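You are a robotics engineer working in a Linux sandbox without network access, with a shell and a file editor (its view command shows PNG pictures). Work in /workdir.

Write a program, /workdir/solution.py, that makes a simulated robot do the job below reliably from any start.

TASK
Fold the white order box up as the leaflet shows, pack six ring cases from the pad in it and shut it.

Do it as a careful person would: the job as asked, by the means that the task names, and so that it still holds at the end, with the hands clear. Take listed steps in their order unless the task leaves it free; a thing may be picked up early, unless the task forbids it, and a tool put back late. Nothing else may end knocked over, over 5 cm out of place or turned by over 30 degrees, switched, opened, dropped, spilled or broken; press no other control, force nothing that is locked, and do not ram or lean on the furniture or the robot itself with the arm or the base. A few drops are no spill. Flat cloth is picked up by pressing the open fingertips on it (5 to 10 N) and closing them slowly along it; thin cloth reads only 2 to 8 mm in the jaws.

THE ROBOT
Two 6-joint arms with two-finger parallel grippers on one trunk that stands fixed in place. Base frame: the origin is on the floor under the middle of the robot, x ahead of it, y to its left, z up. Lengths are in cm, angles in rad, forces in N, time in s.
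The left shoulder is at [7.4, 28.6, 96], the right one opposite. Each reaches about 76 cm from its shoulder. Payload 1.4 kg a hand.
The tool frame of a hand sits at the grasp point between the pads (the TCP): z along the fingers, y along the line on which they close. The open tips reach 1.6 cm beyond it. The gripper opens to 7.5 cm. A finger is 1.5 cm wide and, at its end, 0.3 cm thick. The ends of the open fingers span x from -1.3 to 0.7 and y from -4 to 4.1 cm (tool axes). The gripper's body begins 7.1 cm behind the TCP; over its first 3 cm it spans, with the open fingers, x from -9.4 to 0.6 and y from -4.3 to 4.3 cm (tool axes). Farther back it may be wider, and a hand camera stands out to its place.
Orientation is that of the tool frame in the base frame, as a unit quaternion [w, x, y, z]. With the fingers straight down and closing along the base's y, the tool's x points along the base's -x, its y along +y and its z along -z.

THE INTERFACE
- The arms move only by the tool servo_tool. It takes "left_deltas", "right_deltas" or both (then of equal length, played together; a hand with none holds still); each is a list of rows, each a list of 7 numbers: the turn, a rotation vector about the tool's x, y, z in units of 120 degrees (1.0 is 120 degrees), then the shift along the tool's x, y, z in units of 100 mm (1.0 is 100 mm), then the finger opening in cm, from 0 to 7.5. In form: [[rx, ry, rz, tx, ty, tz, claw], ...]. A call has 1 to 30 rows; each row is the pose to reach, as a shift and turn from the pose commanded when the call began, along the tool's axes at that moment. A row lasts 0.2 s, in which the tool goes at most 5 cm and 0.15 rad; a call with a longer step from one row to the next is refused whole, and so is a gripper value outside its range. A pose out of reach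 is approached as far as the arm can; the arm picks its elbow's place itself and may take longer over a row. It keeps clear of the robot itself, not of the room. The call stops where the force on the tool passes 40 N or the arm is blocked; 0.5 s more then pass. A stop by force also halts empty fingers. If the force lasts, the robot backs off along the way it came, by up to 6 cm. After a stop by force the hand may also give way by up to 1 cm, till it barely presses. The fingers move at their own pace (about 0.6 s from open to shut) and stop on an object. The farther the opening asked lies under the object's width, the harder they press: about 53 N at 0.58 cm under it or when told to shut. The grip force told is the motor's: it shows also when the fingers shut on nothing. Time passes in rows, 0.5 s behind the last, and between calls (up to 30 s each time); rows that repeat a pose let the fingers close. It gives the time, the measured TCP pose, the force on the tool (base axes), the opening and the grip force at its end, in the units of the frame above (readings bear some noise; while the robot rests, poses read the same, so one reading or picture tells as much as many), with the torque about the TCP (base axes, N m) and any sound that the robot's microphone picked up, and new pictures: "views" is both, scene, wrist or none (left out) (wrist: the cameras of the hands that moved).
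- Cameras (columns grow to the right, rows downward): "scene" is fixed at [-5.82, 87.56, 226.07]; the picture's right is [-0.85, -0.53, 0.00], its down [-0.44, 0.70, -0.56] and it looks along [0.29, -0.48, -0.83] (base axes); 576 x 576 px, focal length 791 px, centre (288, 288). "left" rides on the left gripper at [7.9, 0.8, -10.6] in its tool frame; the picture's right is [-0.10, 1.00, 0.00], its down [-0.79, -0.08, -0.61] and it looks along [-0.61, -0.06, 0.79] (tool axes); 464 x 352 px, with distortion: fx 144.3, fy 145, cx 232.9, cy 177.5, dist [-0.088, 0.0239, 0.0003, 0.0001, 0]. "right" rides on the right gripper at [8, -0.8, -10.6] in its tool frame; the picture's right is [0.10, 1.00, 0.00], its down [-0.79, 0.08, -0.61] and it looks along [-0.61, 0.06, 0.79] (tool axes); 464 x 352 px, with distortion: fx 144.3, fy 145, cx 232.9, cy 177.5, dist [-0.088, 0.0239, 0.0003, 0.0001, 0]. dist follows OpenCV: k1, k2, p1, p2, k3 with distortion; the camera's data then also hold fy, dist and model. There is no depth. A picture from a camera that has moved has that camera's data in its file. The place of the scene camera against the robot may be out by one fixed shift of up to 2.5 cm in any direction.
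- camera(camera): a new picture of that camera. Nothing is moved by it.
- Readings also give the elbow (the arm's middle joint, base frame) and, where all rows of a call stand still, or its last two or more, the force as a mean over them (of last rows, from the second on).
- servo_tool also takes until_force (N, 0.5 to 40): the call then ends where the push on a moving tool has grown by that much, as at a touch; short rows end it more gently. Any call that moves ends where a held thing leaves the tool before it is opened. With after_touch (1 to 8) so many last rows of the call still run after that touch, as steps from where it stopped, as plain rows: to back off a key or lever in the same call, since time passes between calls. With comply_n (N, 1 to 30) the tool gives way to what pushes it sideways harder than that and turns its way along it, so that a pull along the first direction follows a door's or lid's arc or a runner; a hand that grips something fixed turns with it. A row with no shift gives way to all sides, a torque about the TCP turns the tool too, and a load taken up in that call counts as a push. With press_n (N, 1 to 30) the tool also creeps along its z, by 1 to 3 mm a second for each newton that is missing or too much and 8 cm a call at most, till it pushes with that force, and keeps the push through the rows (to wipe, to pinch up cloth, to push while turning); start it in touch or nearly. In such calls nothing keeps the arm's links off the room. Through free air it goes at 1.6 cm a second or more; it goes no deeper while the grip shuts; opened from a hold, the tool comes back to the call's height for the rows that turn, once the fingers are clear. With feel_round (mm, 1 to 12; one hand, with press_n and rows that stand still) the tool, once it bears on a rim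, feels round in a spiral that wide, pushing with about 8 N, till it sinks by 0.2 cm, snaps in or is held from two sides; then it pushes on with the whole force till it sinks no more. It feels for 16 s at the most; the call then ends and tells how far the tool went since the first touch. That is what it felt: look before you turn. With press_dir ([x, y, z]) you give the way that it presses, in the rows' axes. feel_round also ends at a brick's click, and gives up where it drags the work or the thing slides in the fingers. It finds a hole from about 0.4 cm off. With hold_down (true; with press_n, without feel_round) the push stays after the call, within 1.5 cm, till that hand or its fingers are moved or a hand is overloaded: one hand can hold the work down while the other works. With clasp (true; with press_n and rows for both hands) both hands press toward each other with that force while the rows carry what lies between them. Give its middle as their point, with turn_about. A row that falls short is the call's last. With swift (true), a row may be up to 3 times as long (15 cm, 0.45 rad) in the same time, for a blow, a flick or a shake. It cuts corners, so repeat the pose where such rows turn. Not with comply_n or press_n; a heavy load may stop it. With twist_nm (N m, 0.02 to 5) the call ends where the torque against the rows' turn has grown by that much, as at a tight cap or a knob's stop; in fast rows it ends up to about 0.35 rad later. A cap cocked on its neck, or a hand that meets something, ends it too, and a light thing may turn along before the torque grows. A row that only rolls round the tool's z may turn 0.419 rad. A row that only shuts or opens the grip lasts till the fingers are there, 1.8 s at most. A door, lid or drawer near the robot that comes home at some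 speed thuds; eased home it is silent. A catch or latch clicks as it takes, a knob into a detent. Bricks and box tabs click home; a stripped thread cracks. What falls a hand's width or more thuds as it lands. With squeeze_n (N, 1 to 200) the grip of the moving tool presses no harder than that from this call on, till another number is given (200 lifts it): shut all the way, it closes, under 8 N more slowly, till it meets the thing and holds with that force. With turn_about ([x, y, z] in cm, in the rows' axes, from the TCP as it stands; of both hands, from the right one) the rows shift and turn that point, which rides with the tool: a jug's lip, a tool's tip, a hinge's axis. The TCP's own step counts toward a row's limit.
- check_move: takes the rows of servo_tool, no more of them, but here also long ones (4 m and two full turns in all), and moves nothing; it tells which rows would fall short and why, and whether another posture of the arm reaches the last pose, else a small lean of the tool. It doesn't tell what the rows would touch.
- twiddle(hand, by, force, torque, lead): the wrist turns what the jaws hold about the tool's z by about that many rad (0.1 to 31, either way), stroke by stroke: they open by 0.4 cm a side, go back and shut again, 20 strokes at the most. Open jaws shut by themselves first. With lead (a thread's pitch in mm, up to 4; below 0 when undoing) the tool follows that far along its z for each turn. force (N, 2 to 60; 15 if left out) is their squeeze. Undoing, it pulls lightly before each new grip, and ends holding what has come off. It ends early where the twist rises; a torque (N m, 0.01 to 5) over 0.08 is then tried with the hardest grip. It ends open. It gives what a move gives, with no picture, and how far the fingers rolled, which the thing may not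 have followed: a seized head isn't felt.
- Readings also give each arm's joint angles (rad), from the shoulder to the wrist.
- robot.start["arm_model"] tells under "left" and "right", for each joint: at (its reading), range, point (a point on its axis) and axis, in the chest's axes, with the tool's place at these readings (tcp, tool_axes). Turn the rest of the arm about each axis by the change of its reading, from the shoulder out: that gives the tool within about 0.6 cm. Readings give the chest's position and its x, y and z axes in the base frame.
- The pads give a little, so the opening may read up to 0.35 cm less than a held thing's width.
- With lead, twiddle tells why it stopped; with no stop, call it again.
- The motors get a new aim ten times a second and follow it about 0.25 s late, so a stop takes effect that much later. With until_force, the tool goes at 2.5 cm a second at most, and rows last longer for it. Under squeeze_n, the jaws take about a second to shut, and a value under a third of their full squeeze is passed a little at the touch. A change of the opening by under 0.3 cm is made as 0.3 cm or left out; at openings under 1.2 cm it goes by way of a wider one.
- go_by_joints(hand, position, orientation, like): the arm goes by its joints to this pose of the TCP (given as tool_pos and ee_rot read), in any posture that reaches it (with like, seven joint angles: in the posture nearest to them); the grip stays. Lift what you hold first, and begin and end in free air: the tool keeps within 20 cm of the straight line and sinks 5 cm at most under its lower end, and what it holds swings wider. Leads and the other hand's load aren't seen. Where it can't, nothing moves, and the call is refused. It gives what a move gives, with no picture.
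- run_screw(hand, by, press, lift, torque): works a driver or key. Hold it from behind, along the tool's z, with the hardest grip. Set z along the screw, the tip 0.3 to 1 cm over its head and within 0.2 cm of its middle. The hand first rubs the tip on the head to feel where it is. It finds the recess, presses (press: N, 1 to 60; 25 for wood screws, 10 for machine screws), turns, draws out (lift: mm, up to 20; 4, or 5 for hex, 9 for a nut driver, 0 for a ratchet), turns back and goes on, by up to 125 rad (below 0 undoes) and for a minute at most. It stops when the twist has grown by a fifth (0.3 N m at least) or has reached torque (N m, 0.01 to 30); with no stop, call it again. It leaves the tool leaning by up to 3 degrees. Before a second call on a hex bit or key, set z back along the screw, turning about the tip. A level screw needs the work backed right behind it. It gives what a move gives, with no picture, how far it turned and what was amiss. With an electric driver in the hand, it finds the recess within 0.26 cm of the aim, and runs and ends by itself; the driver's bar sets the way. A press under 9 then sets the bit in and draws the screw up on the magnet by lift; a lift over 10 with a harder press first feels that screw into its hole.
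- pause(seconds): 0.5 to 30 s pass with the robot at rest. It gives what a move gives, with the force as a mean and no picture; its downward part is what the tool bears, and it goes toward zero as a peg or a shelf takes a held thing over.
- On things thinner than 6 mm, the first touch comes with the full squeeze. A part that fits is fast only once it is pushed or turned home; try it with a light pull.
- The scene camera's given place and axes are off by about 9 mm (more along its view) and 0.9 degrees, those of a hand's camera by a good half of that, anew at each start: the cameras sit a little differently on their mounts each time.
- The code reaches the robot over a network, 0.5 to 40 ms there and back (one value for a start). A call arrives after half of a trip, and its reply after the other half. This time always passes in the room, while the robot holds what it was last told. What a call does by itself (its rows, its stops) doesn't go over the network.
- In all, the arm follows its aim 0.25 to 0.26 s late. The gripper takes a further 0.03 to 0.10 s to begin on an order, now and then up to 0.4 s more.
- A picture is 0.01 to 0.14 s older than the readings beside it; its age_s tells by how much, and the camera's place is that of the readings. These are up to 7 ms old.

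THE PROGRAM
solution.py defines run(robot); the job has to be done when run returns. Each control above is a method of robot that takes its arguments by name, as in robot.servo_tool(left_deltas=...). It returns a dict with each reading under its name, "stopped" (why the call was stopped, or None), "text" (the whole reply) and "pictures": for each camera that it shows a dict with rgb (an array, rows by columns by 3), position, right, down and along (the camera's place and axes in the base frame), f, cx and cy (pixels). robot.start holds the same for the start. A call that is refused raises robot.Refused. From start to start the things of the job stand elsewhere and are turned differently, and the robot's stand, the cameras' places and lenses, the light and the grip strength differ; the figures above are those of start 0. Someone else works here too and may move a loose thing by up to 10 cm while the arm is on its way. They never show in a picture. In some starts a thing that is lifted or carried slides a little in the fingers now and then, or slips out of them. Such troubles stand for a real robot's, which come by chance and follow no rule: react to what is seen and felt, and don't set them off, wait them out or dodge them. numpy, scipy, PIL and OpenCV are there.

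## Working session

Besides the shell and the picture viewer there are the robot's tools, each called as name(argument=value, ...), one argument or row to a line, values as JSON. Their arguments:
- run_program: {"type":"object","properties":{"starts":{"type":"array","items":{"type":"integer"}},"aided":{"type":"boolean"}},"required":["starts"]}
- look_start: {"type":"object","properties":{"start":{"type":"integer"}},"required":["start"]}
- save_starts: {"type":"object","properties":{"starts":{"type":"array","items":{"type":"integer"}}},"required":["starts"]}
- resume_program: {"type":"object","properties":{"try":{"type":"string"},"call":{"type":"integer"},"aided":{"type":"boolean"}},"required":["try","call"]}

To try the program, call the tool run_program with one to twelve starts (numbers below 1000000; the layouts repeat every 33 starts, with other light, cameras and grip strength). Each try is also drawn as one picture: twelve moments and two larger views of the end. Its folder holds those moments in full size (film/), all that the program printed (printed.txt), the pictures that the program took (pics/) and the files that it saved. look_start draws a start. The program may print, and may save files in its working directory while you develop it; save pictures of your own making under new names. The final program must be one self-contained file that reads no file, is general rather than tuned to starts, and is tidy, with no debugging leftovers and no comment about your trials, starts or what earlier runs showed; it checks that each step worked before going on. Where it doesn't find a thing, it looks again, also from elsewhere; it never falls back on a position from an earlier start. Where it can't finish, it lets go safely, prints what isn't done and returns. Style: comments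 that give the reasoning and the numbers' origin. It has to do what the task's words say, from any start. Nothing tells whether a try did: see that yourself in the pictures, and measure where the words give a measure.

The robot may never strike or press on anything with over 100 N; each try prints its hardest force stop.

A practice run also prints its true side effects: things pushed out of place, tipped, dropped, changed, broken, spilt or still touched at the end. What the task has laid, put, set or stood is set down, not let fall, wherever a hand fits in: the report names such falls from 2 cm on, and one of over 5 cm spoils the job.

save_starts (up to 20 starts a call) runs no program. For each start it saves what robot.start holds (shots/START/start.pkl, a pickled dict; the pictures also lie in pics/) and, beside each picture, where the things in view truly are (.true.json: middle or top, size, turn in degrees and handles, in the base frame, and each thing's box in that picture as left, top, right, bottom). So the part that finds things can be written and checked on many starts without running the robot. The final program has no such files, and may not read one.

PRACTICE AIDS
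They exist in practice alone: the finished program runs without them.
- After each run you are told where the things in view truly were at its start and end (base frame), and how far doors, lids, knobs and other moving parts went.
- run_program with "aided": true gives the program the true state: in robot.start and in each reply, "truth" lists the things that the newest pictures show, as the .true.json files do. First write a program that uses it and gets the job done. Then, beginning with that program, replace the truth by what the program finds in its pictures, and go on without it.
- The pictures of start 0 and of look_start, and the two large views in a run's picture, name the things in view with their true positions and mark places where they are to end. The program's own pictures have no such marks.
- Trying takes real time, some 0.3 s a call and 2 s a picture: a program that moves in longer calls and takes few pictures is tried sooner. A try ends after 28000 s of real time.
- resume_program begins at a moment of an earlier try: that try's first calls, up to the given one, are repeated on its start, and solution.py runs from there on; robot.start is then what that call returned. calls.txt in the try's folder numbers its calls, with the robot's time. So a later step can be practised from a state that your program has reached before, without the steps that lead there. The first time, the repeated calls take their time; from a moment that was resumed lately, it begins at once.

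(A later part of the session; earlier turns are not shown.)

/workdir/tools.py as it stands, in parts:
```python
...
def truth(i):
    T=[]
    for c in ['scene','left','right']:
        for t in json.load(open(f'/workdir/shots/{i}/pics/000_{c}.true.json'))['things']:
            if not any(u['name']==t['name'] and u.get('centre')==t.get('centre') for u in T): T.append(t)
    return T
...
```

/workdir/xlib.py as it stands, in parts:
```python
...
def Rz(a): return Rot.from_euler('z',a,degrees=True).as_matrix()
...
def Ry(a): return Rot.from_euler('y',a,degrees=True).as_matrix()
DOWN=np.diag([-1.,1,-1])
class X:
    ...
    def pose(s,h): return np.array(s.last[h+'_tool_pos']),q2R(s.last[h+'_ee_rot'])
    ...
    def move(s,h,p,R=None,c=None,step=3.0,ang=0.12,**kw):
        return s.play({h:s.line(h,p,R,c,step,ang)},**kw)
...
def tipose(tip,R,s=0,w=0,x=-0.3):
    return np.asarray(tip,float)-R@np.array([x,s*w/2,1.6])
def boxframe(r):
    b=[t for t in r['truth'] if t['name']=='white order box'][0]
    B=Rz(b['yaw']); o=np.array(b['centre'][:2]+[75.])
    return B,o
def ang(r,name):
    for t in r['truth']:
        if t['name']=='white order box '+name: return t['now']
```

```bash
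cd /workdir && cat vis.py && cat exp4.py && cat tools.py sheet.py && ls runs
```

```text
import numpy as np, cv2
from scipy.spatial.transform import Rotation as Rot
TH=0.3
def _mirror(pts): return [(-x,y) for x,y in pts][::-1]
def _sym(pts): return list(pts)+_mirror(pts)
PANELS={}
def _add(name,parent,pivot,axis,poly): PANELS[name]=(parent,np.array([*pivot,TH/2]),np.array([*axis,0.]),np.array(poly,float))
_add('base',None,(0,0),(1,0),_sym([(10.15,-8.16),(10.15,8.16)]))
_add('front','base',(0,-8.16),(-1,0),_sym([(10.3,-13.05),(10.3,-8.16)]))
_add('top','front',(0,-13.05),(-1,0),_sym([(9.9,-13.75),(9.9,-13.05)]))
_add('inner','top',(0,-13.75),(-1,0),_sym([(3.85,-18.55),(3.95,-18.85),(7.2,-18.85),(7.3,-18.55),(9.6,-18.55),(9.9,-13.75)]))
_add('back','base',(0,8.16),(1,0),_sym([(10.2,8.16),(10.2,12.96)]))
_add('lid','back',(0,12.96),(1,0),_sym([(9.76,12.96),(9.76,28.35)]))
_add('flap','lid',(0,28.35),(1,0),_sym([(9.22,28.35),(8.1,32.35)]))
for _n,_s in (('R',1),('L',-1)):
    _m=(lambda p:p) if _s>0 else _mirror
    _add('side'+_n,'base',(10.15*_s,0),(0,-_s),_m([(10.15,-7.82),(15.08,-7.82),(15.08,7.82),(10.15,7.82)]))
    _add('earF'+_n,'side'+_n,(0,-7.82),(-1,0),_m([(10.55,-14.0),(13.95,-14.0),(14.9,-12.0),(14.9,-7.82),(10.55,-7.82)]))
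    _add('earB'+_n,'side'+_n,(0,7.82),(1,0),_m([(10.55,7.82),(14.9,7.82),(14.9,11.4),(13.95,13.35),(10.55,13.35)]))
    _add('wing'+_n,'lid',(9.76*_s,0),(0,-_s),_m([(9.76,13.6),(11.2,14.2),(12.2,15.3),(13.9,18.2),(13.9,26.0),(9.76,27.6)]))
def panel_poses(ang):
    T={}
    for n,(par,piv,ax,_) in PANELS.items():
        if par is None: T[n]=(np.eye(3),np.zeros(3)); continue
        R=Rot.from_rotvec(ax*np.radians(ang.get(n,0.))).as_matrix(); Rp,tp=T[par]
        T[n]=(Rp@R,Rp@(piv-R@piv)+tp)
    return T
def cam_project(pic,q):
    z=np.maximum(q[...,2],1e-3); x=q[...,0]/z; y=q[...,1]/z
    if 'dist' in pic:
        k1,k2,p1,p2,_=pic['dist']; r2=np.minimum(x*x+y*y,9); s=1+k1*r2+k2*r2*r2
        x,y=x*s+2*p1*x*y+p2*(r2+2*x*x), y*s+p1*(r2+2*y*y)+2*p2*x*y
    return np.stack([pic['f']*x+pic['cx'],pic.get('fy',pic['f'])*y+pic['cy']],-1)+PIXOFF
PIXOFF=-0.5
def cam_pose(pic):
    R=np.column_stack([pic['right'],pic['down'],pic['along']]); u,_,v=np.linalg.svd(R)
    return u@v,np.array(pic['position'],float)
def inside(poly,xy):
    x,y=xy[:,0:1],xy[:,1:2]; a=poly; b=np.roll(poly,-1,0)
    c=((a[:,1]>y)!=(b[:,1]>y))&(x<(b[:,0]-a[:,0])*(y-a[:,1])/(b[:,1]-a[:,1]+1e-12)+a[:,0])
    return c.sum(1)%2==1
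def outline(step=0.5):
    P=[];D=[]
    for n,(_,_,_,poly) in PANELS.items():
        for a,b in zip(poly,np.roll(poly,-1,0)):
            L=np.linalg.norm(b-a); d=(b-a)/L; nr=np.array([d[1],-d[0]]); k=int(L/step)
            if k==0: continue
            p=a+d*((np.arange(k)+.5)/k*L)[:,None]
            ok=np.ones(k,bool)
            for m,(_,_,_,po) in PANELS.items():
                for o in(.1,.6,1.2): ok&=~inside(po,p+o*nr)
            P+=list(p[ok]); D+=[nr]*ok.sum()
    return np.array(P),np.array(D)
def sample(g,uv):
    uv=uv.astype(np.float32); return cv2.remap(g,uv[...,0],uv[...,1],cv2.INTER_LINEAR,borderMode=cv2.BORDER_REPLICATE)
def fit_flat(pic,Rc,pc,ranges=(14,10,6,4,3,2,2),dbg=None):
    """camera pose (Rc,pc) in the box frame"""
    P,N=outline(); P=np.c_[P,np.full(len(P),TH)]; N=np.c_[N,np.zeros(len(N))]; Tn=np.cross(N,[0,0,1.])
    g=cv2.GaussianBlur(pic['rgb'].astype(np.float32)[:,:,[0,2]].mean(2),(0,0),0.7); H,W=g.shape
    hi=np.percentile(g,90)
    for rg in ranges:
        f=lambda R,p,X:cam_project(pic,(X-p)@R)
        Q=P.copy(); 
        uv=f(Rc,pc,Q); t=f(Rc,pc,Q+.05*Tn)-uv; t/=np.linalg.norm(t,axis=1)[:,None]+1e-9
        n=np.c_[t[:,1],-t[:,0]]; n*=np.sign(((f(Rc,pc,Q+.05*N)-uv)*n).sum(1))[:,None]
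        s=np.arange(-rg-1.5,rg+1.6,.25); pr=sample(g,uv[:,None]+n[:,None]*s[None,:,None])
        gr=pr[:,:-4]-pr[:,4:]; sc=s[2:-2]; k=np.argmax(gr[:,4:-4],1)+4; i=np.arange(len(k))
        a,b,c=gr[i,k-1],gr[i,k],gr[i,k+1]; off=sc[k]+.25*np.clip(.5*(a-c)/(a-2*b+c-1e-6),-1,1)
        ok=(((Q-pc)@Rc)[:,2]>2)&(uv[:,0]>3)&(uv[:,0]<W-4)&(uv[:,1]>3)&(uv[:,1]<H-4)&(b>.04*hi)&(pr.min(1)>.3*hi)
        tgt=uv+n*off[:,None]; x=np.zeros(6)
        def res(x): return ((f(Rc@Rot.from_rotvec(x[:3]).as_matrix(),pc+x[3:],Q[ok])-tgt[ok])*n[ok]).sum(1)
        for it in range(5):
            r=res(x); J=np.column_stack([(res(x+e*1e-4)-r)/1e-4 for e in np.eye(6)])
            w=1/(1+(r/max(.4,rg*.25/(1+it)))**2); x-=np.linalg.solve(J.T@(J*w[:,None])+np.diag([100]*3+[.1]*3),J.T@(w*r))
        r=res(x); Rc=Rc@Rot.from_rotvec(x[:3]).as_matrix(); pc=pc+x[3:]
    return Rc,pc,np.median(abs(r)),ok.sum(),(Q[ok],N[ok],r)
def draw(pic,Rc,pc,ang,s=2):
    im=cv2.resize(pic['rgb'][:,:,::-1],None,fx=s,fy=s,interpolation=cv2.INTER_CUBIC); T=panel_poses(ang)
    for n,(_,_,_,poly) in PANELS.items():
        for a,b in zip(poly,np.roll(poly,-1,0)):
            p=np.linspace(a,b,max(2,int(np.linalg.norm(b-a)*2))); q=((np.c_[p,np.full(len(p),TH)]@T[n][0].T+T[n][1])-pc)@Rc
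            for u in cam_project(pic,q[q[:,2]>1]):
                if abs(u).max()<2000: cv2.circle(im,tuple(np.round((u+.5)*s-.5).astype(int)),1,(0,0,255),-1)
    return im
def run(robot):
    x=X(robot); r=robot.camera(camera='scene'); B,o=boxframe(r)
    x.cmd['left']=(x.cmd['left'][0]+[0,0,.7],x.cmd['left'][1])
    W=lambda *p:o+B@np.array(p,float)
    h='left'
    def P(tipx,z,al,w,c=None):
        R=B@Ry(al)@Rz(-90)@DOWN
        return (tipose(W(tipx,0,z),R,1,w),R,w if c is None else c)
    def rep(tag):
        r=x.last; x.show(h,tag); print('      side',ang(r,'left side'),[(t['centre'],t['tilt']) for t in r['truth'] if t['name']=='white order box']); return r
    def go(*a,c=None,**k):
        p,R,w=P(*a); r=x.move(h,p,R,w if c is None else c,**k); return rep(' '.join('%.1f'%v for v in a))
    pz=-3
    go(-8,2,-2,7.5)
    go(-8,pz,-2,7.5,step=.7)
    go(-8,pz,-2,6.8,c=0,squeeze_n=8)
    for a,w in((10,6.4),(20,6.1),(28,5.7),(30,5),(25,4),(15,2.5),(5,1)):
        go(-8,pz-a/20,a,w,c=0,ang=.07)
    if ang(x.last,'left side')<60: return
    go(-9.9,-2,0,0.3,c=0,views='both',squeeze_n=25)
    for al in(0,12,24,36):
        go(-9.9,-1.5,al,0.3,c=0,step=1)
        go(-9.9,-1.5,0,0.3,c=0,step=1)
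        go(-9.9,-1.5,0,0.3,c=0,step=1)
        x.play({h:[P(-9.8,-1.5,0,w) for w in(1,2,3,4,5,6)]}); rep('open')
        print('REST',al,ang(robot.pause(seconds=3),'left side'))
        x.play({h:[P(-9.8,-1.5,a,w) for a,w in((3,5),(8,4.5),(14,4),(18,3.5),(18,3),(14,2),(8,1),(2,0))]}); rep('close')
        B,o=boxframe(x.last)
    go(-9,1,0,7.5,step=2)
    go(-8.4,8,0,7.5,views='both')
import json,pickle,numpy as np,cv2
np.set_printoptions(precision=2, suppress=True, linewidth=200)
def truth(i):
    T=[]
    for c in ['scene','left','right']:
        for t in json.load(open(f'/workdir/shots/{i}/pics/000_{c}.true.json'))['things']:
            if not any(u['name']==t['name'] and u.get('centre')==t.get('centre') for u in T): T.append(t)
    return T
def start(i): return pickle.load(open(f'/workdir/shots/{i}/start.pkl','rb'))
def loadpic(path):
    d=json.load(open(path.replace('.png','.json')))
    d={k:(np.array(v) if isinstance(v,list) else v) for k,v in d.items()}
    d['rgb']=cv2.imread(path)[:,:,::-1].copy(); return d
def proj(pic,P):
    R=np.array([pic['right'],pic['down'],pic['along']]); q=(P-pic['position'])@R.T
    x=q[...,0]/q[...,2]; y=q[...,1]/q[...,2]
    if 'dist' in pic:
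        k1,k2,p1,p2,k3=pic['dist']; r2=x*x+y*y; s=1+k1*r2+k2*r2**2+k3*r2**3
        x,y=x*s+2*p1*x*y+p2*(r2+2*x*x), y*s+p1*(r2+2*y*y)+2*p2*x*y
    return np.stack([pic['f']*x+pic['cx'],pic.get('fy',pic['f'])*y+pic['cy']],-1)
import sys,cv2,numpy as np,glob,os
def sheet(files,cols=3,w=640,out='/workdir/tmp/a.png',crop=None):
    ims=[]
    for f in files:
        im=cv2.imread(f) if isinstance(f,str) else f
        if crop: im=im[crop[1]:crop[3],crop[0]:crop[2]]
        im=cv2.resize(im,(w,int(im.shape[0]*w/im.shape[1])),interpolation=cv2.INTER_CUBIC if w>im.shape[1] else cv2.INTER_AREA)
        if isinstance(f,str): cv2.putText(im,os.path.basename(f)[:-4],(3,14),0,.5,(0,255,255),1)
        ims.append(im)
    rows=[]
    for i in range(0,len(ims),cols):
        r=ims[i:i+cols]; h=max(x.shape[0] for x in r)
        r=[np.pad(x,((0,h-x.shape[0]),(0,0),(0,0))) for x in r]+[np.zeros((h,w,3),np.uint8)]*(cols-len(r))
        rows.append(np.hstack(r))
    cv2.imwrite(out,np.vstack(rows))
if __name__=='__main__':
    run=sorted(glob.glob(f'/workdir/runs/{sys.argv[1]}*'))[-1]
    cols,w=int(sys.argv[2]),int(sys.argv[3]); a=sys.argv[4:]; crop=None
    if a[0].startswith('c='): crop=[int(v) for v in a[0][2:].split(',')]; a=a[1:]
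    fs=[]
    for p in a: fs+=sorted(glob.glob(f'{run}/pics/{p}*.png'))
    sheet(fs,cols,w,crop=crop)
003_start0
004_start11
005_start11
006_start11
007_start11
008_start11
009_start11
010_start11
011_start11
012_start11
013_start11
```

View /workdir/start0/pics/000_scene.png

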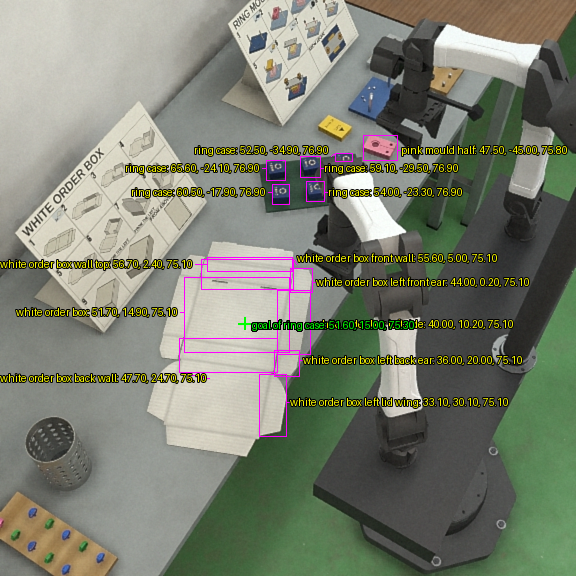

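```bash
cd /workdir && cat > exp5.py <<'EOF'
def run(robot):
    x=X(robot); r=robot.camera(camera='scene'); B,o=boxframe(r)
    x.cmd['left']=(x.cmd['left'][0]+[0,0,.7],x.cmd['left'][1])
    W=lambda *p:o+B@np.array(p,float)
    h='left'
    def P(tipx,z,al,w,c=None):
        R=B@Ry(al)@Rz(-90)@DOWN
        return (tipose(W(tipx,0,z),R,1,w),R,w if c is None else c)
    def rep(tag):
        r=x.last; p,R=x.pose(h); B,o=boxframe(r); w=r[h+'_gripper_width']
        tip=B.T@(p+R@[-.3,w/2,1.6]-o)
        print(tag,'| t',r['t'],'side',ang(r,'left side'),'tip',tip,'F',r[h+'_ft_force'],'w',w,'g',r[h+'_grasp_force'],[t['tilt'] for t in r['truth'] if t['name']=='white order box']); return r
    def go(*a,c=None,**k):
        p,R,w=P(*a); r=x.move(h,p,R,w if c is None else c,**k); return rep(' '.join('%.1f'%v for v in a))
    pz=-3
    for it in range(3):
        go(-8,2,0,7.5)
        go(-8,pz,0,7.5,step=.7)
        th=np.radians(ang(x.last,'left side')); w=2.15+4.93*np.cos(th); hh=4.93*np.sin(th)-.15
        go(-8,pz,0,w,c=0,squeeze_n=6)
        for a in(10,20,30):
            best=None
            for t in np.radians(np.arange(0,140,.5)):
                e=np.array([2.15+4.93*np.cos(t),4.93*np.sin(t)-.15]); al=np.radians(a)
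                if e@[-np.sin(al),np.cos(al)]>=hh: best=e@[np.cos(al),np.sin(al)]; break
            w=best if best else 2
            go(-8,pz-a/30,a,w,c=0,ang=.07)
        if ang(x.last,'left side')>80: break
        go(-8,pz,30,7.5,c=7.5)
        go(-8,2,30,7.5,c=7.5)
        B,o=boxframe(x.last)
    go(-9,-2,30,2,c=0,squeeze_n=15)
    go(-9.8,-2,30,.3,c=0,views='both')
    go(-9.8,-2,30,3,c=3); go(-9.8,-2,15,5,c=5)
    print('REST',ang(robot.pause(seconds=3),'left side'))
    go(-8.4,8,0,7.5,views='both')
    print('REST',ang(robot.pause(seconds=20),'left side'))
EOF
cat xlib.py exp5.py > solution.py
```

```text
(no output)
```

resume_program(
  try="runs/012_start11",
  call=26,
  aided=true,
)

```text
start 11: the program ran to its end; ended at 97 s after 32 calls; force stops 0; side effects: none; picture: runs/014_start11/film.png
truly, at the start (base frame, cm): white order box middle [46.7, 11.7, 75.1], turned 11.0 degrees; ring case middle [47.0, -24.7, 76.9], turned -17.0 degrees; white order box inside top [46.6, 11.8, 75.3], turned 11.0 degrees; ring case middle [44.4, -32.8, 76.9], turned -22.0 degrees; ring case middle [49.6, -16.6, 76.9], turned -14.0 degrees; ring case middle [42.0, -14.2, 76.9], turned -21.0 degrees; ring case middle [36.8, -30.4, 76.9], turned -15.0 degrees; ring case middle [39.4, -22.3, 76.9], turned -13.0 degrees; white order box left front ear middle [36.4, -1.3, 75.1], turned to -0.0 degrees (shut 90.0, open 0.0); white order box left side middle [34.3, 9.2, 75.1], turned to 0.0 degrees (shut 90.0, open 0.0); white order box left back ear middle [32.2, 19.6, 75.1], turned to 0.0 degrees (shut 90.0, open 0.0); white order box front wall middle [48.7, 1.3, 75.1], turned to -0.0 degrees (shut 90.0, open 0.0); white order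 box wall top middle [49.3, -1.5, 75.1], turned to 0.0 degrees (shut 90.0, open 0.0); white order box inner wall middle [49.8, -4.2, 75.1], turned to 0.0 degrees (shut 90.0, open 0.0); pad middle [43.2, -23.5, 75.3], turned -18.0 degrees; white order box back wall middle [44.6, 22.1, 75.1], turned to -0.0 degrees (shut 90.0, open 0.0)
truly, at the end (base frame, cm): white order box middle [49.2, 12.1, 75.1], turned 14.0 degrees; ring case middle [47.0, -24.7, 76.9], turned -17.0 degrees; white order box inside top [49.2, 12.3, 75.3], turned 14.0 degrees; ring case middle [44.4, -32.8, 76.9], turned -22.0 degrees; ring case middle [49.6, -16.6, 76.9], turned -14.0 degrees; ring case middle [42.0, -14.2, 76.9], turned -21.0 degrees; ring case middle [36.8, -30.4, 76.9], turned -15.0 degrees; ring case middle [39.4, -22.3, 76.9], turned -13.0 degrees; white order box left side middle [37.2, 9.2, 76.1], turned to 22.8 degrees (shut 90.0, open 0.0); white order box left back ear middle [34.7, 19.5, 76.1], turned to 0.1 degrees (shut 90.0, open 0.0); white order box left front ear middle [39.7, -1.2, 76.1], turned to -0.0 degrees (shut 90.0, open 0.0); white order box back wall middle [46.7, 22.5, 75.2], turned to 0.0 degrees (shut 90.0, open 0.0); white order box front wall middle [51.7, 1.8, 75.2], turned to 0.2 degrees (shut 90.0, open 0.0); white order box wall top middle [52.4, -0.9, 75.2], turned to -0.0 degrees (shut 90.0, open 0.0); white order box inner wall middle [53.0, -3.6, 75.2], turned to -0.0 degrees (shut 90.0, open 0.0); white order box left lid wing middle [33.0, 29.9, 75.2], turned to 0.1 degrees (shut 90.0, open 0.0)
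truly, parts that move: white order box left front ear turns from 90 (shut) to 0 (open) degrees: -0 at the start, -0 to -0 on the way, -0 at the end; white order box left side turns from 90 (shut) to 0 (open) degrees: 0 at the start, 0 to 67.1 on the way, 22.8 at the end; white order box left back ear turns from 90 (shut) to 0 (open) degrees: 0 at the start, 0 to 0.1 on the way, 0.1 at the end; white order box front wall turns from 90 (shut) to 0 (open) degrees: -0 at the start, -0 to 0.4 on the way, 0.2 at the end; white order box wall top turns from 90 (shut) to 0 (open) degrees: 0 at the start, 0 to 0 on the way, -0 at the end; white order box inner wall turns from 90 (shut) to 0 (open) degrees: 0 at the start, 0 to 0 on the way, -0 at the end; white order box back wall turns from 90 (shut) to 0 (open) degrees: -0 at the start, -0 to 0.1 on the way, 0 at the end; white order box left lid wing turns from 90 (shut) to 0 (open) degrees: 0.1 at the start, 0.1 to 0.1 on the way, 0.1 at the end
]
-8.0 -3.7 20.0 6.1 | t 42.2 side 52.7 tip [-8.32 -0.72  0.21] F [-2.8, 0.1, 16.3] w 5.87 g 3.5 [0]
-8.0 -4.0 30.0 5.7 | t 43.6 side 56.6 tip [-10.17  -0.6    0.26] F [0.1, -0.9, 12.1] w 4.43 g 2.4 [0]
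-8.0 -3.0 30.0 7.5 | t 44.9 side 27.5 tip [-10.18  -0.51   0.29] F [0.8, -2.7, 12.4] w 7.42 g 0.1 [0]
-8.0 2.0 30.0 7.5 | t 45.8 side 27.5 tip [-9.57 -0.42  1.25] F [3.4, -2.9, -1.6] w 7.49 g 0.0 [0]
-8.0 2.0 0.0 7.5 | t 47.3 side 27.5 tip [-7.49 -0.45  1.56] F [1.5, 0.0, -0.1] w 7.49 g 0.0 [0]
-8.0 -3.0 0.0 7.5 | t 49.5 side 27.5 tip [-7.38 -0.58  0.19] F [-4.5, 1.0, 19.2] w 7.49 g 0.0 [0]
-8.0 -3.0 0.0 6.5 | t 50.7 side 27.7 tip [-7.46 -0.5   0.21] F [-6.2, 1.3, 17.5] w 7.09 g 9.9 [0]
-8.0 -3.3 10.0 6.2 | t 52.3 side 45.4 tip [-7.87 -0.44  0.18] F [-4.4, -0.5, 15.4] w 6.34 g 5.3 [0]
-8.0 -3.7 20.0 5.9 | t 53.5 side 54.7 tip [-9.11 -0.47  0.2 ] F [-2.5, -0.7, 22.1] w 5.08 g 2.0 [0]
-8.0 -4.0 30.0 5.4 | t 54.7 side 58.9 tip [-10.34  -0.43   0.27] F [-3.5, 1.2, 12.2] w 4.14 g 7.3 [0]
-8.0 -3.0 30.0 7.5 | t 55.4 side 28.0 tip [-10.23  -0.44   0.3 ] F [3.3, -2.1, 12.4] w 7.45 g 0.1 [0]
-8.0 2.0 30.0 7.5 | t 56.3 side 28.0 tip [-9.4  -0.25  1.67] F [3.6, -2.3, -0.3] w 7.49 g 0.2 [0]
-8.0 2.0 0.0 7.5 | t 57.8 side 28.0 tip [-7.68 -0.59  1.58] F [3.8, -2.0, -1.0] w 7.49 g 0.0 [0]
-8.0 -3.0 0.0 7.5 | t 60.0 side 28.0 tip [-7.52 -0.6   0.2 ] F [-5.8, 1.8, 17.7] w 7.45 g 0.0 [0]
-8.0 -3.0 0.0 6.5 | t 61.2 side 28.1 tip [-7.48 -0.65  0.18] F [-5.4, -1.2, 16.2] w 6.98 g 4.8 [0]
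-8.0 -3.3 10.0 6.2 | t 62.5 side 46.5 tip [-8.04 -0.61  0.2 ] F [-5.5, 1.1, 16.1] w 6.08 g 6.5 [0]
-8.0 -3.7 20.0 5.8 | t 64.3 side 53.4 tip [-10.22  -0.47   0.24] F [-6.0, 1.4, 6.8] w 4.07 g 0.0 [0]
-8.0 -4.0 30.0 5.4 | t 65.5 side 67.1 tip [-10.38  -0.4    0.56] F [-4.0, 1.7, 13.1] w 3.56 g 9.1 [0]
-8.0 -3.0 30.0 7.5 | t 66.7 side 30.6 tip [-10.04  -0.46   0.27] F [2.0, -2.6, 11.6] w 7.42 g 0.1 [0]
-8.0 2.0 30.0 7.5 | t 67.6 side 30.6 tip [-9.31 -0.41  1.45] F [5.6, -1.7, 0.0] w 7.49 g 0.2 [0]
-9.0 -2.0 30.0 2.0 | t 68.6 side 30.6 tip [-8.35 -0.7   0.27] F [-5.8, 2.8, 7.4] w 5.8 g 0.0 [0]
-9.8 -2.0 30.0 0.3 | t 69.5 side 30.6 tip [-8.62 -0.77  0.25] F [-4.9, 0.5, 10.4] w 4.32 g 0.1 [0]
-9.8 -2.0 30.0 3.0 | t 70.9 side 30.6 tip [-9.   -0.94  0.39] F [6.7, -2.4, 7.2] w 3.02 g 0.1 [0]
-9.8 -2.0 15.0 5.0 | t 72.0 side 18.9 tip [-8.94 -1.    0.32] F [2.5, -2.0, 12.3] w 5.0 g 0.1 [0]
REST 18.9
-8.4 8.0 0.0 7.5 | t 76.8 side 22.8 tip [-8.25 -0.29  7.56] F [3.3, -2.3, 0.3] w 7.49 g 0.0 [0]
REST 22.8
```

```bash
cd /workdir && cat > t2.py <<'EOF'
from tools import *
for i in range(33):
    T=truth(i); b=[t for t in T if t['name']=='white order box'][0]
    c=np.array(b['centre'][:2]); a=np.radians(b['yaw']); B=np.array([[np.cos(a),-np.sin(a)],[np.sin(a),np.cos(a)]])
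    f=lambda p:(B.T@(np.array(p[:2])-c)).round(0).astype(int)
    pad=[t for t in T if t['name']=='pad']
    oth=[(t['name'][:9],*f(t['centre'])) for t in T if not t['name'].startswith(('white','ring case','pad')) and 'centre' in t and np.linalg.norm(f(t['centre']))<50]
    print(i,c.round(0),b['yaw'],'JL',f([6,30]),'JR',f([6,-30]),'pad',f(pad[0]['centre']) if pad else None,(pad[0]['yaw']-b['yaw']) if pad else None,[(o[0],int(o[1]),int(o[2])) for o in oth])
EOF
python3 t2.py
```

```text
0 [52. 15.] 22.0 JL [-37  31] JR [-59 -25] pad None None []
1 [44. 18.] -11.0 JL [-39   4] JR [-28 -55] pad [ -3 -34] -17.0 []
2 [49. 21.] 40.0 JL [-27  35] JR [-65 -11] pad [-27 -27] 114.0 []
3 [54. 19.] 19.0 JL [-42  26] JR [-61 -31] pad None None []
4 [48. 14.] 18.0 JL [-35  28] JR [-53 -29] pad [-10 -33] -55.0 []
5 [42. 21.] 7.0 JL [-35  13] JR [-42 -46] pad [  4 -36] 39.0 []
6 [44. 23.] -12.0 JL [-38  -1] JR [-26 -60] pad None None []
7 [42. 16.] -8.0 JL [-37   9] JR [-29 -51] pad None None []
8 [38.  6.] -14.0 JL [-37  16] JR [-23 -42] pad [  9 -33] 53.0 []
9 [41. 10.] -13.0 JL [-39  11] JR [-25 -47] pad [  5 -35] 187.0 []
10 [49. 23.] 36.0 JL [-31  31] JR [-66 -17] pad None None []
11 [47. 12.] 11.0 JL [-36  26] JR [-48 -33] pad [-10 -34] -29.0 []
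12 [51.  8.] 10.0 JL [-41  29] JR [-51 -30] pad None None []
13 [49.  8.] 1.0 JL [-43  23] JR [-44 -37] pad [  2 -36] 166.0 []
14 [48. 34.] -14.0 JL [-39 -14] JR [-25 -72] pad None None []
15 [47. 27.] 7.0 JL [-41   8] JR [-48 -51] pad None None []
16 [44. 14.] -15.0 JL [-41   5] JR [-25 -52] pad None None []
17 [51. 14.] -172.0 JL [ 42 -23] JR [51 37] pad None None []
18 [47. 17.] 26.0 JL [-31  30] JR [-57 -24] pad None None []
19 [39. 28.] -16.0 JL [-32  -7] JR [-16 -64] pad [ 14 -41] 181.0 []
20 [44. 18.] -12.0 JL [-40   4] JR [-28 -55] pad None None []
21 [45. 12.] 25.0 JL [-28  33] JR [-53 -22] pad None None []
22 [37. 18.] -1.0 JL [-31  12] JR [-30 -48] pad [  4 -34] 60.0 []
23 [43.  5.] 20.0 JL [-26  36] JR [-46 -21] pad [ -2 -33] -185.0 []
24 [33. 20.] 18.0 JL [-22  18] JR [-41 -39] pad None None []
25 [41.  8.] 13.0 JL [-29  29] JR [-43 -29] pad None None []
26 [45. 13.] -13.0 JL [-42   8] JR [-28 -51] pad None None []
27 [49. 23.] -17.0 JL [-43  -6] JR [-25 -63] pad None None []
28 [48.  6.] 22.0 JL [-29  38] JR [-52 -18] pad None None [('pink moul', -22, -41)]
29 [50. 25.] 16.0 JL [-41  17] JR [-58 -41] pad None None []
30 [47. 16.] 19.0 JL [-34  26] JR [-53 -30] pad [ -9 -40] -61.0 []
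31 [41. 15.] 35.0 JL [-20  32] JR [-54 -17] pad [-15 -27] 70.0 [('pink moul', -31, -39)]
32 [40. 22.] 18.0 JL [-30  18] JR [-48 -39] pad [ -8 -28] 94.0 []
```

```bash
cd /workdir && cat > exp5.py <<'EOF'
def run(robot):
    x=X(robot); r=robot.camera(camera='scene'); B,o=boxframe(r)
    x.cmd['left']=(x.cmd['left'][0]+[0,0,.7],x.cmd['left'][1])
    W=lambda *p:o+B@np.array(p,float)
    h='left'
    def P(tipx,z,al,w,c=None):
        R=B@Ry(al)@Rz(-90)@DOWN
        return (tipose(W(tipx,0,z),R,0,w),R,w if c is None else c)
    def rep(tag):
        r=x.last; p,R=x.pose(h); B,o=boxframe(r); w=r[h+'_gripper_width']
        tip=B.T@(p+R@[-.3,0,1.6]-o)
        print(tag,'| t',r['t'],'side',ang(r,'left side'),'tip',tip,'F',r[h+'_ft_force'],'w',w,'g',r[h+'_grasp_force'],[(t['centre'],t['tilt']) for t in r['truth'] if t['name']=='white order box']); return r
    def go(*a,c=None,**k):
        p,R,w=P(*a); r=x.move(h,p,R,w if c is None else c,**k); return rep(' '.join('%.1f'%v for v in a))
    go(-12.5,4,0,7.5)
    go(-12.5,.8,0,7.5,step=1)
    go(-12.5,.8,0,4)
    go(-12.5,.9,0,3)
    go(-12.5,1.2,0,2.3)
    go(-12.5,1.8,0,1.6)
    go(-12.5,2.6,0,1.2)
    go(-12.5,3.2,0,0,views='both')
    B,o=boxframe(x.last)
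    for a in (0,15,30,45):
        hx=-10.15
        for b in sorted(set((a/2,a))): go(hx+3*np.sin(np.radians(b)),3*np.cos(np.radians(b)),b,0)
        robot.pause(seconds=2)
        go(hx,3,0,0)
        go(hx-1,3,0,7.5)
        go(hx-1,7,0,7.5)
        print('REST',a,ang(robot.pause(seconds=2),'left side'))
        B,o=boxframe(x.last)
        go(hx-1.5,2,0,7.5)
        go(hx-1,2,0,2.5)
        go(hx-1,2.5,0,1.2)
        go(hx-1,3,0,0)
        B,o=boxframe(x.last)
EOF
cat xlib.py exp5.py > solution.py
```

```text
(no output)
```

resume_program(
  try="runs/012_start11",
  call=26,
  aided=true,
)

```text
start 11: the program ran to its end; ended at 101 s after 52 calls; force stops 0; side effects: none; picture: runs/015_start11/film.png
truly, at the start (base frame, cm): white order box middle [46.7, 11.7, 75.1], turned 11.0 degrees; ring case middle [47.0, -24.7, 76.9], turned -17.0 degrees; white order box inside top [46.6, 11.8, 75.3], turned 11.0 degrees; ring case middle [44.4, -32.8, 76.9], turned -22.0 degrees; ring case middle [49.6, -16.6, 76.9], turned -14.0 degrees; ring case middle [42.0, -14.2, 76.9], turned -21.0 degrees; ring case middle [36.8, -30.4, 76.9], turned -15.0 degrees; ring case middle [39.4, -22.3, 76.9], turned -13.0 degrees; white order box left front ear middle [36.4, -1.3, 75.1], turned to -0.0 degrees (shut 90.0, open 0.0); white order box left side middle [34.3, 9.2, 75.1], turned to 0.0 degrees (shut 90.0, open 0.0); white order box left back ear middle [32.2, 19.6, 75.1], turned to 0.0 degrees (shut 90.0, open 0.0); white order box front wall middle [48.7, 1.3, 75.1], turned to -0.0 degrees (shut 90.0, open 0.0); white order box wall top middle [49.3, -1.5, 75.1], turned to 0.0 degrees (shut 90.0, open 0.0); white order box inner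 wall middle [49.8, -4.2, 75.1], turned to 0.0 degrees (shut 90.0, open 0.0); pad middle [43.2, -23.5, 75.3], turned -18.0 degrees; white order box back wall middle [44.6, 22.1, 75.1], turned to -0.0 degrees (shut 90.0, open 0.0)
truly, at the end (base frame, cm): white order box middle [54.6, 13.0, 75.2], turned 4.0 degrees; ring case middle [47.0, -24.7, 76.9], turned -17.0 degrees; white order box inside top [54.6, 13.2, 75.3], turned 4.0 degrees; ring case middle [44.4, -32.8, 76.9], turned -22.0 degrees; ring case middle [49.6, -16.6, 76.9], turned -14.0 degrees; ring case middle [42.0, -14.2, 76.9], turned -21.0 degrees; ring case middle [36.8, -30.4, 76.9], turned -15.0 degrees; ring case middle [39.4, -22.3, 76.9], turned -13.0 degrees; white order box left side middle [42.2, 12.3, 76.1], turned to 23.5 degrees (shut 90.0, open 0.0); white order box left back ear middle [41.5, 22.8, 76.1], turned to 0.0 degrees (shut 90.0, open 0.0); white order box left front ear middle [42.9, 1.5, 76.1], turned to -0.0 degrees (shut 90.0, open 0.0); white order box back wall middle [53.9, 23.6, 75.2], turned to -0.1 degrees (shut 90.0, open 0.0); white order box front wall middle [55.2, 2.4, 75.2], turned to 0.0 degrees (shut 90.0, open 0.0); white order box wall top middle [55.4, -0.4, 75.2], turned to -0.0 degrees (shut 90.0, open 0.0); white order box inner wall middle [55.6, -3.1, 75.2], turned to -0.0 degrees (shut 90.0, open 0.0); white order box left lid wing middle [41.7, 33.3, 75.2], turned to 0.1 degrees (shut 90.0, open 0.0)
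truly, parts that move: white order box left front ear turns from 90 (shut) to 0 (open) degrees: -0 at the start, -0 to -0 on the way, -0 at the end; white order box left side turns from 90 (shut) to 0 (open) degrees: 0 at the start, 0 to 45.5 on the way, 23.5 at the end; white order box left back ear turns from 90 (shut) to 0 (open) degrees: 0 at the start, 0 to 0.1 on the way, 0 at the end; white order box front wall turns from 90 (shut) to 0 (open) degrees: -0 at the start, -0 to 0.3 on the way, 0 at the end; white order box wall top turns from 90 (shut) to 0 (open) degrees: 0 at the start, 0 to 0 on the way, -0 at the end; white order box inner wall turns from 90 (shut) to 0 (open) degrees: 0 at the start, 0 to 0 on the way, -0 at the end; white order box back wall turns from 90 (shut) to 0 (open) degrees: -0 at the start, -0.1 to 0.1 on the way, -0.1 at the end; white order box left lid wing turns from 90 (shut) to 0 (open) degrees: 0.1 at the start, 0.1 to 0.1 on the way, 0.1 at the end
0.122 rad)']
-8.7 2.6 30.0 0.0 | t 74.5 side 23.7 tip [-9.09 -0.64  2.61] F [-2.8, 1.4, -0.5] w 0.0 g 32.1 [([52.6, 12.8, 75.2], 0)]
-10.2 3.0 0.0 0.0 | t 78.3 side 23.7 tip [-10.4    0.05   2.65] F [3.2, -1.6, -0.4] w 0.0 g 32.7 [([52.6, 12.8, 75.2], 0)]
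-11.2 3.0 0.0 7.5 | t 79.5 side 23.7 tip [-11.4    0.11   2.65] F [0.7, -0.9, -0.2] w 7.49 g 0.0 [([52.6, 12.8, 75.2], 0)]
-11.2 7.0 0.0 7.5 | t 80.5 side 23.7 tip [-11.51  -0.02   6.57] F [-0.6, 0.2, -0.7] w 7.49 g 0.1 [([52.6, 12.8, 75.2], 0)]
REST 30 23.7
-11.7 2.0 0.0 7.5 | t 83.9 side 23.7 tip [-11.33  -0.23   2.07] F [1.5, -1.2, 0.3] w 7.49 g 0.1 [([52.6, 12.8, 75.2], 0)]
-11.2 2.0 0.0 2.5 | t 85.2 side 23.5 tip [-11.86  -0.18   1.84] F [2.5, -1.5, -0.2] w 5.72 g 0.1 [([52.9, 12.8, 75.1], 0)]
-11.2 2.5 0.0 1.2 | t 86.0 side 23.5 tip [-12.42  -0.03   1.89] F [0.1, -0.3, -0.7] w 4.54 g 0.1 [([53.4, 12.8, 75.2], 0)]
-11.2 3.0 0.0 0.0 | t 86.8 side 23.6 tip [-12.7   -0.17   2.34] F [2.2, -1.9, -1.6] w 3.35 g 0.0 [([53.7, 12.9, 75.1], 0)]
WARNING margin left -0.1953003047720252
STOP None ['left hand out of reach, approached as far as the arm can: row 4 (row 4: joint 4 at its end (1 is at the shoulder); short by 0.5 cm and 0.052 rad)']
-9.0 2.8 22.5 0.0 | t 88.2 side 23.6 tip [-9.49 -0.07  2.93] F [1.3, -1.4, -0.2] w 1.26 g 0.0 [([53.7, 12.9, 75.1], 0)]
WARNING margin left -1
STOP None ['left hand out of reach, approached as far as the arm can: row 1 (row 1: joint 4 at its end (1 is at the shoulder); short by 0.6 cm and 0.105 rad)']
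-8.0 2.1 45.0 0.0 | t 88.9 side 23.6 tip [-9.39  0.01  2.72] F [4.4, -2.5, -0.2] w 0.0 g 42.8 [([53.7, 12.9, 75.1], 0)]
-10.2 3.0 0.0 0.0 | t 92.6 side 23.6 tip [-10.03   0.15   2.64] F [2.1, -0.6, 0.2] w 0.0 g 42.4 [([53.7, 12.9, 75.1], 0)]
-11.2 3.0 0.0 7.5 | t 93.3 side 23.6 tip [-11.07   0.19   2.69] F [3.5, -1.1, -1.1] w 7.45 g 0.0 [([53.7, 12.9, 75.1], 0)]
-11.2 7.0 0.0 7.5 | t 94.2 side 23.6 tip [-11.32   0.29   6.53] F [1.8, -0.7, -1.4] w 7.45 g 0.1 [([53.7, 12.9, 75.1], 0)]
REST 45 23.6
-11.7 2.0 0.0 7.5 | t 97.7 side 23.6 tip [-11.58  -0.07   2.1 ] F [-0.2, 1.1, 1.0] w 7.45 g 0.1 [([53.7, 12.9, 75.1], 0)]
-11.2 2.0 0.0 2.5 | t 98.9 side 22.4 tip [-11.91  -0.16   1.69] F [-1.4, 0.2, 0.9] w 5.69 g 0.1 [([54.0, 12.9, 75.2], 0)]
-11.2 2.5 0.0 1.2 | t 99.6 side 22.5 tip [-12.3    0.05   1.84] F [1.7, -1.9, -1.3] w 4.79 g 1.2 [([54.3, 13.0, 75.2], 0)]
-11.2 3.0 0.0 0.0 | t 100.6 side 23.5 tip [-12.16  -0.28   2.73] F [2.7, -1.6, -0.5] w 3.2 g 0.0 [([54.6, 13.0, 75.2], 0)]
```

```bash
cd /workdir && head -16 runs/015_start11/printed.txt | cut -c1-170; python3 sheet.py 015 2 600 0 >/dev/null; ls runs/015_start11/pics
```

```text
-12.5 4.0 0.0 7.5 | t 35.7 side 22.6 tip [-12.24  -0.44   3.46] F [-2.2, 1.5, -0.3] w 7.49 g 0.0 [([46.1, 11.3, 75.1], 0)]
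-12.5 0.8 0.0 7.5 | t 37.0 side 22.6 tip [-12.15  -0.69   0.67] F [-0.4, 0.4, 1.3] w 7.49 g 0.0 [([46.1, 11.3, 75.1], 0)]
-12.5 0.8 0.0 4.0 | t 39.9 side 24.1 tip [-12.73  -0.66   0.56] F [-1.0, 0.7, 0.5] w 4.14 g 1.1 [([46.6, 11.5, 75.1], 0)]
-12.5 0.9 0.0 3.0 | t 41.2 side 30.5 tip [-12.99  -0.44   1.02] F [-2.7, -0.1, 4.5] w 3.1 g 6.2 [([46.9, 11.6, 75.1], 0)]
-12.5 1.2 0.0 2.3 | t 41.9 side 30.6 tip [-13.01  -0.47   1.09] F [0.9, -2.0, 1.5] w 3.1 g 5.5 [([46.9, 11.6, 75.1], 0)]
-12.5 1.8 0.0 1.6 | t 43.1 side 36.2 tip [-13.02  -0.42   1.49] F [-0.8, 0.0, 2.0] w 2.48 g 5.6 [([47.0, 11.6, 75.1], 0)]
-12.5 2.6 0.0 1.2 | t 44.5 side 43.6 tip [-13.01  -0.36   2.2 ] F [-1.2, 1.2, 1.0] w 1.69 g 10.1 [([47.1, 11.6, 75.1], 0)]
-12.5 3.2 0.0 0.0 | t 45.2 side 43.8 tip [-13.01  -0.3    2.47] F [0.1, -1.5, -1.1] w 1.66 g 7.2 [([47.1, 11.6, 75.2], 0)]
-10.2 3.0 0.0 0.0 | t 46.2 side 45.5 tip [-12.86  -0.43   2.6 ] F [-5.4, 2.1, 1.0] w 1.62 g 5.2 [([49.5, 12.2, 75.3], 1)]
-10.2 3.0 0.0 0.0 | t 49.4 side 45.5 tip [-12.86  -0.44   2.62] F [-1.9, 0.4, 0.8] w 1.62 g 5.0 [([49.5, 12.2, 75.3], 1)]
-11.2 3.0 0.0 7.5 | t 50.6 side 23.4 tip [-13.15  -0.62   2.52] F [0.6, -1.0, -0.6] w 7.49 g 0.1 [([49.5, 12.2, 75.2], 0)]
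-11.2 7.0 0.0 7.5 | t 51.5 side 23.4 tip [-13.19  -0.54   6.44] F [0.4, 0.5, -0.8] w 7.49 g 0.0 [([49.5, 12.2, 75.2], 0)]
REST 0 23.4
-11.7 2.0 0.0 7.5 | t 55.0 side 23.4 tip [-11.39  -0.84   2.01] F [-1.2, -0.4, 1.3] w 7.49 g 0.0 [([49.5, 12.2, 75.2], 0)]
-11.2 2.0 0.0 2.5 | t 56.2 side 23.3 tip [-11.81  -0.45   1.71] F [-3.7, 0.9, 1.1] w 5.72 g 1.1 [([49.8, 12.3, 75.1], 0)]
-11.2 2.5 0.0 1.2 | t 57.4 side 24.9 tip [-12.8   -0.56   2.04] F [2.5, -2.0, -1.7] w 3.96 g 0.4 [([50.5, 12.4, 75.2], 0)]
033_scene.json
033_scene.png
034_scene.json
034_scene.png
043_left.json
043_left.png
043_scene.json
043_scene.png
```

```bash
cd /workdir && python3 - <<'EOF'
s=open('exp5.py').read()
s=s[:s.index('    go(-12.5,4,0,7.5)')]
s+='''    go(-12.5,4,0,7.5,squeeze_n=200)
    go(-12.5,.8,0,7.5,step=1)
    go(-12.5,.8,0,4)
    go(-12.5,.9,0,3)
    go(-12.5,1.4,0,2.3)
    go(-12.5,2.2,0,1.6)
    go(-12.5,3.0,0,1.2)
    go(-12.5,3.4,0,0)
    go(-12.5,3.4,0,0,views='both')
    for a in (0,20):
        B,o=boxframe(x.last)
        hx=-10.15
        go(hx+3*np.sin(np.radians(a)),3*np.cos(np.radians(a)),a,0)
        robot.pause(seconds=2)
        go(hx,3,0,0)
        go(hx-1,3,0,7.5)
        go(hx-1,7,0,7.5)
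        print('REST',a,ang(robot.pause(seconds=2),'left side'))
        B,o=boxframe(x.last)
        go(hx-1.5,2,0,7.5)
        go(hx-1,2,0,2.5)
        go(hx-1,2.5,0,1.2)
        go(hx-1,3,0,0)
'''
open('exp5.py','w').write(s)
EOF
cat xlib.py exp5.py > solution.py
```

```text
(no output)
```

resume_program(
  try="runs/012_start11",
  call=26,
  aided=true,
)

```text
start 11: the program ran to its end; ended at 69 s after 30 calls; force stops 0; side effects: order box left side is still touched; picture: runs/016_start11/film.png
truly, at the start (base frame, cm): white order box middle [46.7, 11.7, 75.1], turned 11.0 degrees; ring case middle [47.0, -24.7, 76.9], turned -17.0 degrees; white order box inside top [46.6, 11.8, 75.3], turned 11.0 degrees; ring case middle [44.4, -32.8, 76.9], turned -22.0 degrees; ring case middle [49.6, -16.6, 76.9], turned -14.0 degrees; ring case middle [42.0, -14.2, 76.9], turned -21.0 degrees; ring case middle [36.8, -30.4, 76.9], turned -15.0 degrees; ring case middle [39.4, -22.3, 76.9], turned -13.0 degrees; white order box left front ear middle [36.4, -1.3, 75.1], turned to -0.0 degrees (shut 90.0, open 0.0); white order box left side middle [34.3, 9.2, 75.1], turned to 0.0 degrees (shut 90.0, open 0.0); white order box left back ear middle [32.2, 19.6, 75.1], turned to 0.0 degrees (shut 90.0, open 0.0); white order box front wall middle [48.7, 1.3, 75.1], turned to -0.0 degrees (shut 90.0, open 0.0); white order box wall top middle [49.3, -1.5, 75.1], turned to 0.0 degrees (shut 90.0, open 0.0); white order box inner wall middle [49.8, -4.2, 75.1], turned to 0.0 degrees (shut 90.0, open 0.0); pad middle [43.2, -23.5, 75.3], turned -18.0 degrees; white order box back wall middle [44.6, 22.1, 75.1], turned to -0.0 degrees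 (shut 90.0, open 0.0)
truly, at the end (base frame, cm): white order box middle [48.3, 11.8, 75.2], turned 14.0 degrees; ring case middle [47.0, -24.7, 76.9], turned -17.0 degrees; white order box inside top [48.3, 12.0, 75.4], turned 14.0 degrees; ring case middle [44.4, -32.8, 76.9], turned -22.0 degrees; ring case middle [49.6, -16.6, 76.9], turned -14.0 degrees; ring case middle [42.0, -14.2, 76.9], turned -21.0 degrees; ring case middle [36.8, -30.4, 76.9], turned -15.0 degrees; ring case middle [39.4, -22.3, 76.9], turned -13.0 degrees; white order box left side middle [38.4, 9.3, 77.8], turned to 88.9 degrees (shut 90.0, open 0.0); white order box left back ear middle [35.8, 19.6, 77.7], turned to 0.1 degrees (shut 90.0, open 0.0); white order box left front ear middle [41.1, -1.1, 77.7], turned to -0.0 degrees (shut 90.0, open 0.0); white order box back wall middle [45.7, 22.1, 75.2], turned to 0.0 degrees (shut 90.0, open 0.0); white order box front wall middle [50.9, 1.5, 75.2], turned to 0.1 degrees (shut 90.0, open 0.0); white order box wall top middle [51.6, -1.2, 75.2], turned to -0.0 degrees (shut 90.0, open 0.0); white order box inner wall middle [52.3, -3.8, 75.2], turned to -0.0 degrees (shut 90.0, open 0.0); white order box left lid wing middle [31.9, 29.4, 75.3], turned to 0.2 degrees (shut 90.0, open 0.0)
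truly, parts that move: white order box left front ear turns from 90 (shut) to 0 (open) degrees: -0 at the start, -0 to -0 on the way, -0 at the end; white order box left side turns from 90 (shut) to 0 (open) degrees: 0 at the start, 0 to 105.5 on the way, 88.9 at the end; white order box left back ear turns from 90 (shut) to 0 (open) degrees: 0 at the start, 0 to 0.1 on the way, 0.1 at the end; white order box front wall turns from 90 (shut) to 0 (open) degrees: -0 at the start, -0 to 0.4 on the way, 0.1 at the end; white order box wall top turns from 90 (shut) to 0 (open) degrees: 0 at the start, 0 to 0 on the way, -0 at the end; white order box inner wall turns from 90 (shut) to 0 (open) degrees: 0 at the start, 0 to 0 on the way, -0 at the end; white order box back wall turns from 90 (shut) to 0 (open) degrees: -0 at the start, -0.6 to 0.1 on the way, 0 at the end; white order box left lid wing turns from 90 (shut) to 0 (open) degrees: 0.1 at the start, 0.1 to 0.2 on the way, 0.2 at the end
 1.62 g 9.8 [([47.3, 11.5, 75.1], 0)]
STOP stopped in row 1 (left hand): the held thing left the tool; the commanded pose is now the measured one []
-12.5 3.0 0.0 1.2 | t 41.8 side 51.3 tip [-12.84  -0.51   3.21] F [-0.6, 0.1, 1.6] w 1.22 g 3.7 [([47.5, 11.5, 75.4], 1)]
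-12.5 3.4 0.0 0.0 | t 42.5 side 75.3 tip [-11.51  -0.46   3.74] F [-0.9, 0.9, 0.5] w 0.5 g 13.3 [([46.0, 11.4, 75.2], 0)]
-12.5 3.4 0.0 0.0 | t 43.2 side 75.4 tip [-11.5   -0.46   3.74] F [-0.2, 1.0, 0.6] w 0.5 g 13.2 [([46.0, 11.4, 75.2], 0)]
-10.2 3.0 0.0 0.0 | t 44.0 side 79.6 tip [-11.03  -0.47   3.67] F [-2.4, 1.7, 1.3] w 0.43 g 10.2 [([47.0, 11.8, 75.2], 0)]
-10.2 3.0 0.0 0.0 | t 47.2 side 79.6 tip [-11.    -0.49   3.67] F [-2.3, 0.0, 3.3] w 0.43 g 9.8 [([47.0, 11.8, 75.1], 0)]
-11.2 3.0 0.0 7.5 | t 48.4 side 43.5 tip [-13.05   0.15   3.13] F [0.4, 0.0, -0.1] w 7.49 g 0.3 [([48.1, 12.2, 75.2], 0)]
-11.2 7.0 0.0 7.5 | t 49.4 side 43.5 tip [-13.45   0.21   6.58] F [-0.1, 0.7, -1.1] w 7.49 g 0.1 [([48.1, 12.2, 75.2], 0)]
REST 0 43.5
-11.7 2.0 0.0 7.5 | t 52.8 side 43.5 tip [-11.7    0.13   2.39] F [0.6, -0.1, 0.4] w 7.49 g 0.1 [([48.1, 12.2, 75.2], 0)]
-11.2 2.0 0.0 2.5 | t 54.0 side 44.2 tip [-12.57   0.23   2.15] F [-1.9, 1.3, -0.7] w 2.52 g 0.0 [([48.9, 12.6, 75.1], 0)]
-11.2 2.5 0.0 1.2 | t 55.3 side 59.8 tip [-12.21   0.2    2.98] F [-1.5, 0.2, 2.6] w 1.12 g 7.5 [([49.0, 12.4, 75.1], 0)]
-11.2 3.0 0.0 0.0 | t 56.0 side 80.6 tip [-11.     0.39   3.63] F [-1.3, 1.0, 1.9] w 0.4 g 11.4 [([48.8, 12.1, 75.1], 0)]
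-9.1 2.8 20.0 0.0 | t 57.1 side 105.2 tip [-9.54  0.49  3.53] F [-4.8, 3.6, 2.0] w 0.32 g 8.5 [([48.9, 12.0, 75.1], 0)]
-10.2 3.0 0.0 0.0 | t 61.2 side 90.6 tip [-10.27   0.18   3.7 ] F [2.4, -1.2, 4.0] w 0.18 g 55.7 [([48.9, 12.0, 75.1], 0)]
-11.2 3.0 0.0 7.5 | t 62.5 side 57.4 tip [-11.27   0.25   2.92] F [-0.3, -0.4, -0.7] w 7.49 g 0.1 [([49.0, 12.1, 75.1], 0)]
-11.2 7.0 0.0 7.5 | t 63.4 side 57.4 tip [-11.27   0.31   6.74] F [-0.1, 0.5, -3.0] w 7.49 g 0.1 [([49.0, 12.1, 75.1], 0)]
REST 20 57.4
-11.7 2.0 0.0 7.5 | t 66.8 side 57.4 tip [-11.41  -0.04   2.18] F [-0.1, -0.4, 1.5] w 7.49 g 0.2 [([49.0, 12.1, 75.1], 0)]
-11.2 2.0 0.0 2.5 | t 68.0 side 59.6 tip [-11.56   0.09   2.04] F [-0.9, 2.0, 0.0] w 2.48 g 0.5 [([49.1, 12.2, 75.2], 0)]
-11.2 2.5 0.0 1.2 | t 68.8 side 69.0 tip [-11.5    0.13   2.39] F [-2.8, 1.7, 0.2] w 1.22 g 1.0 [([49.2, 12.1, 75.2], 0)]
-11.2 3.0 0.0 0.0 | t 69.5 side 88.9 tip [-10.33   0.17   2.67] F [1.0, -1.0, -0.7] w 0.22 g 55.1 [([48.3, 11.8, 75.2], 0)]
```

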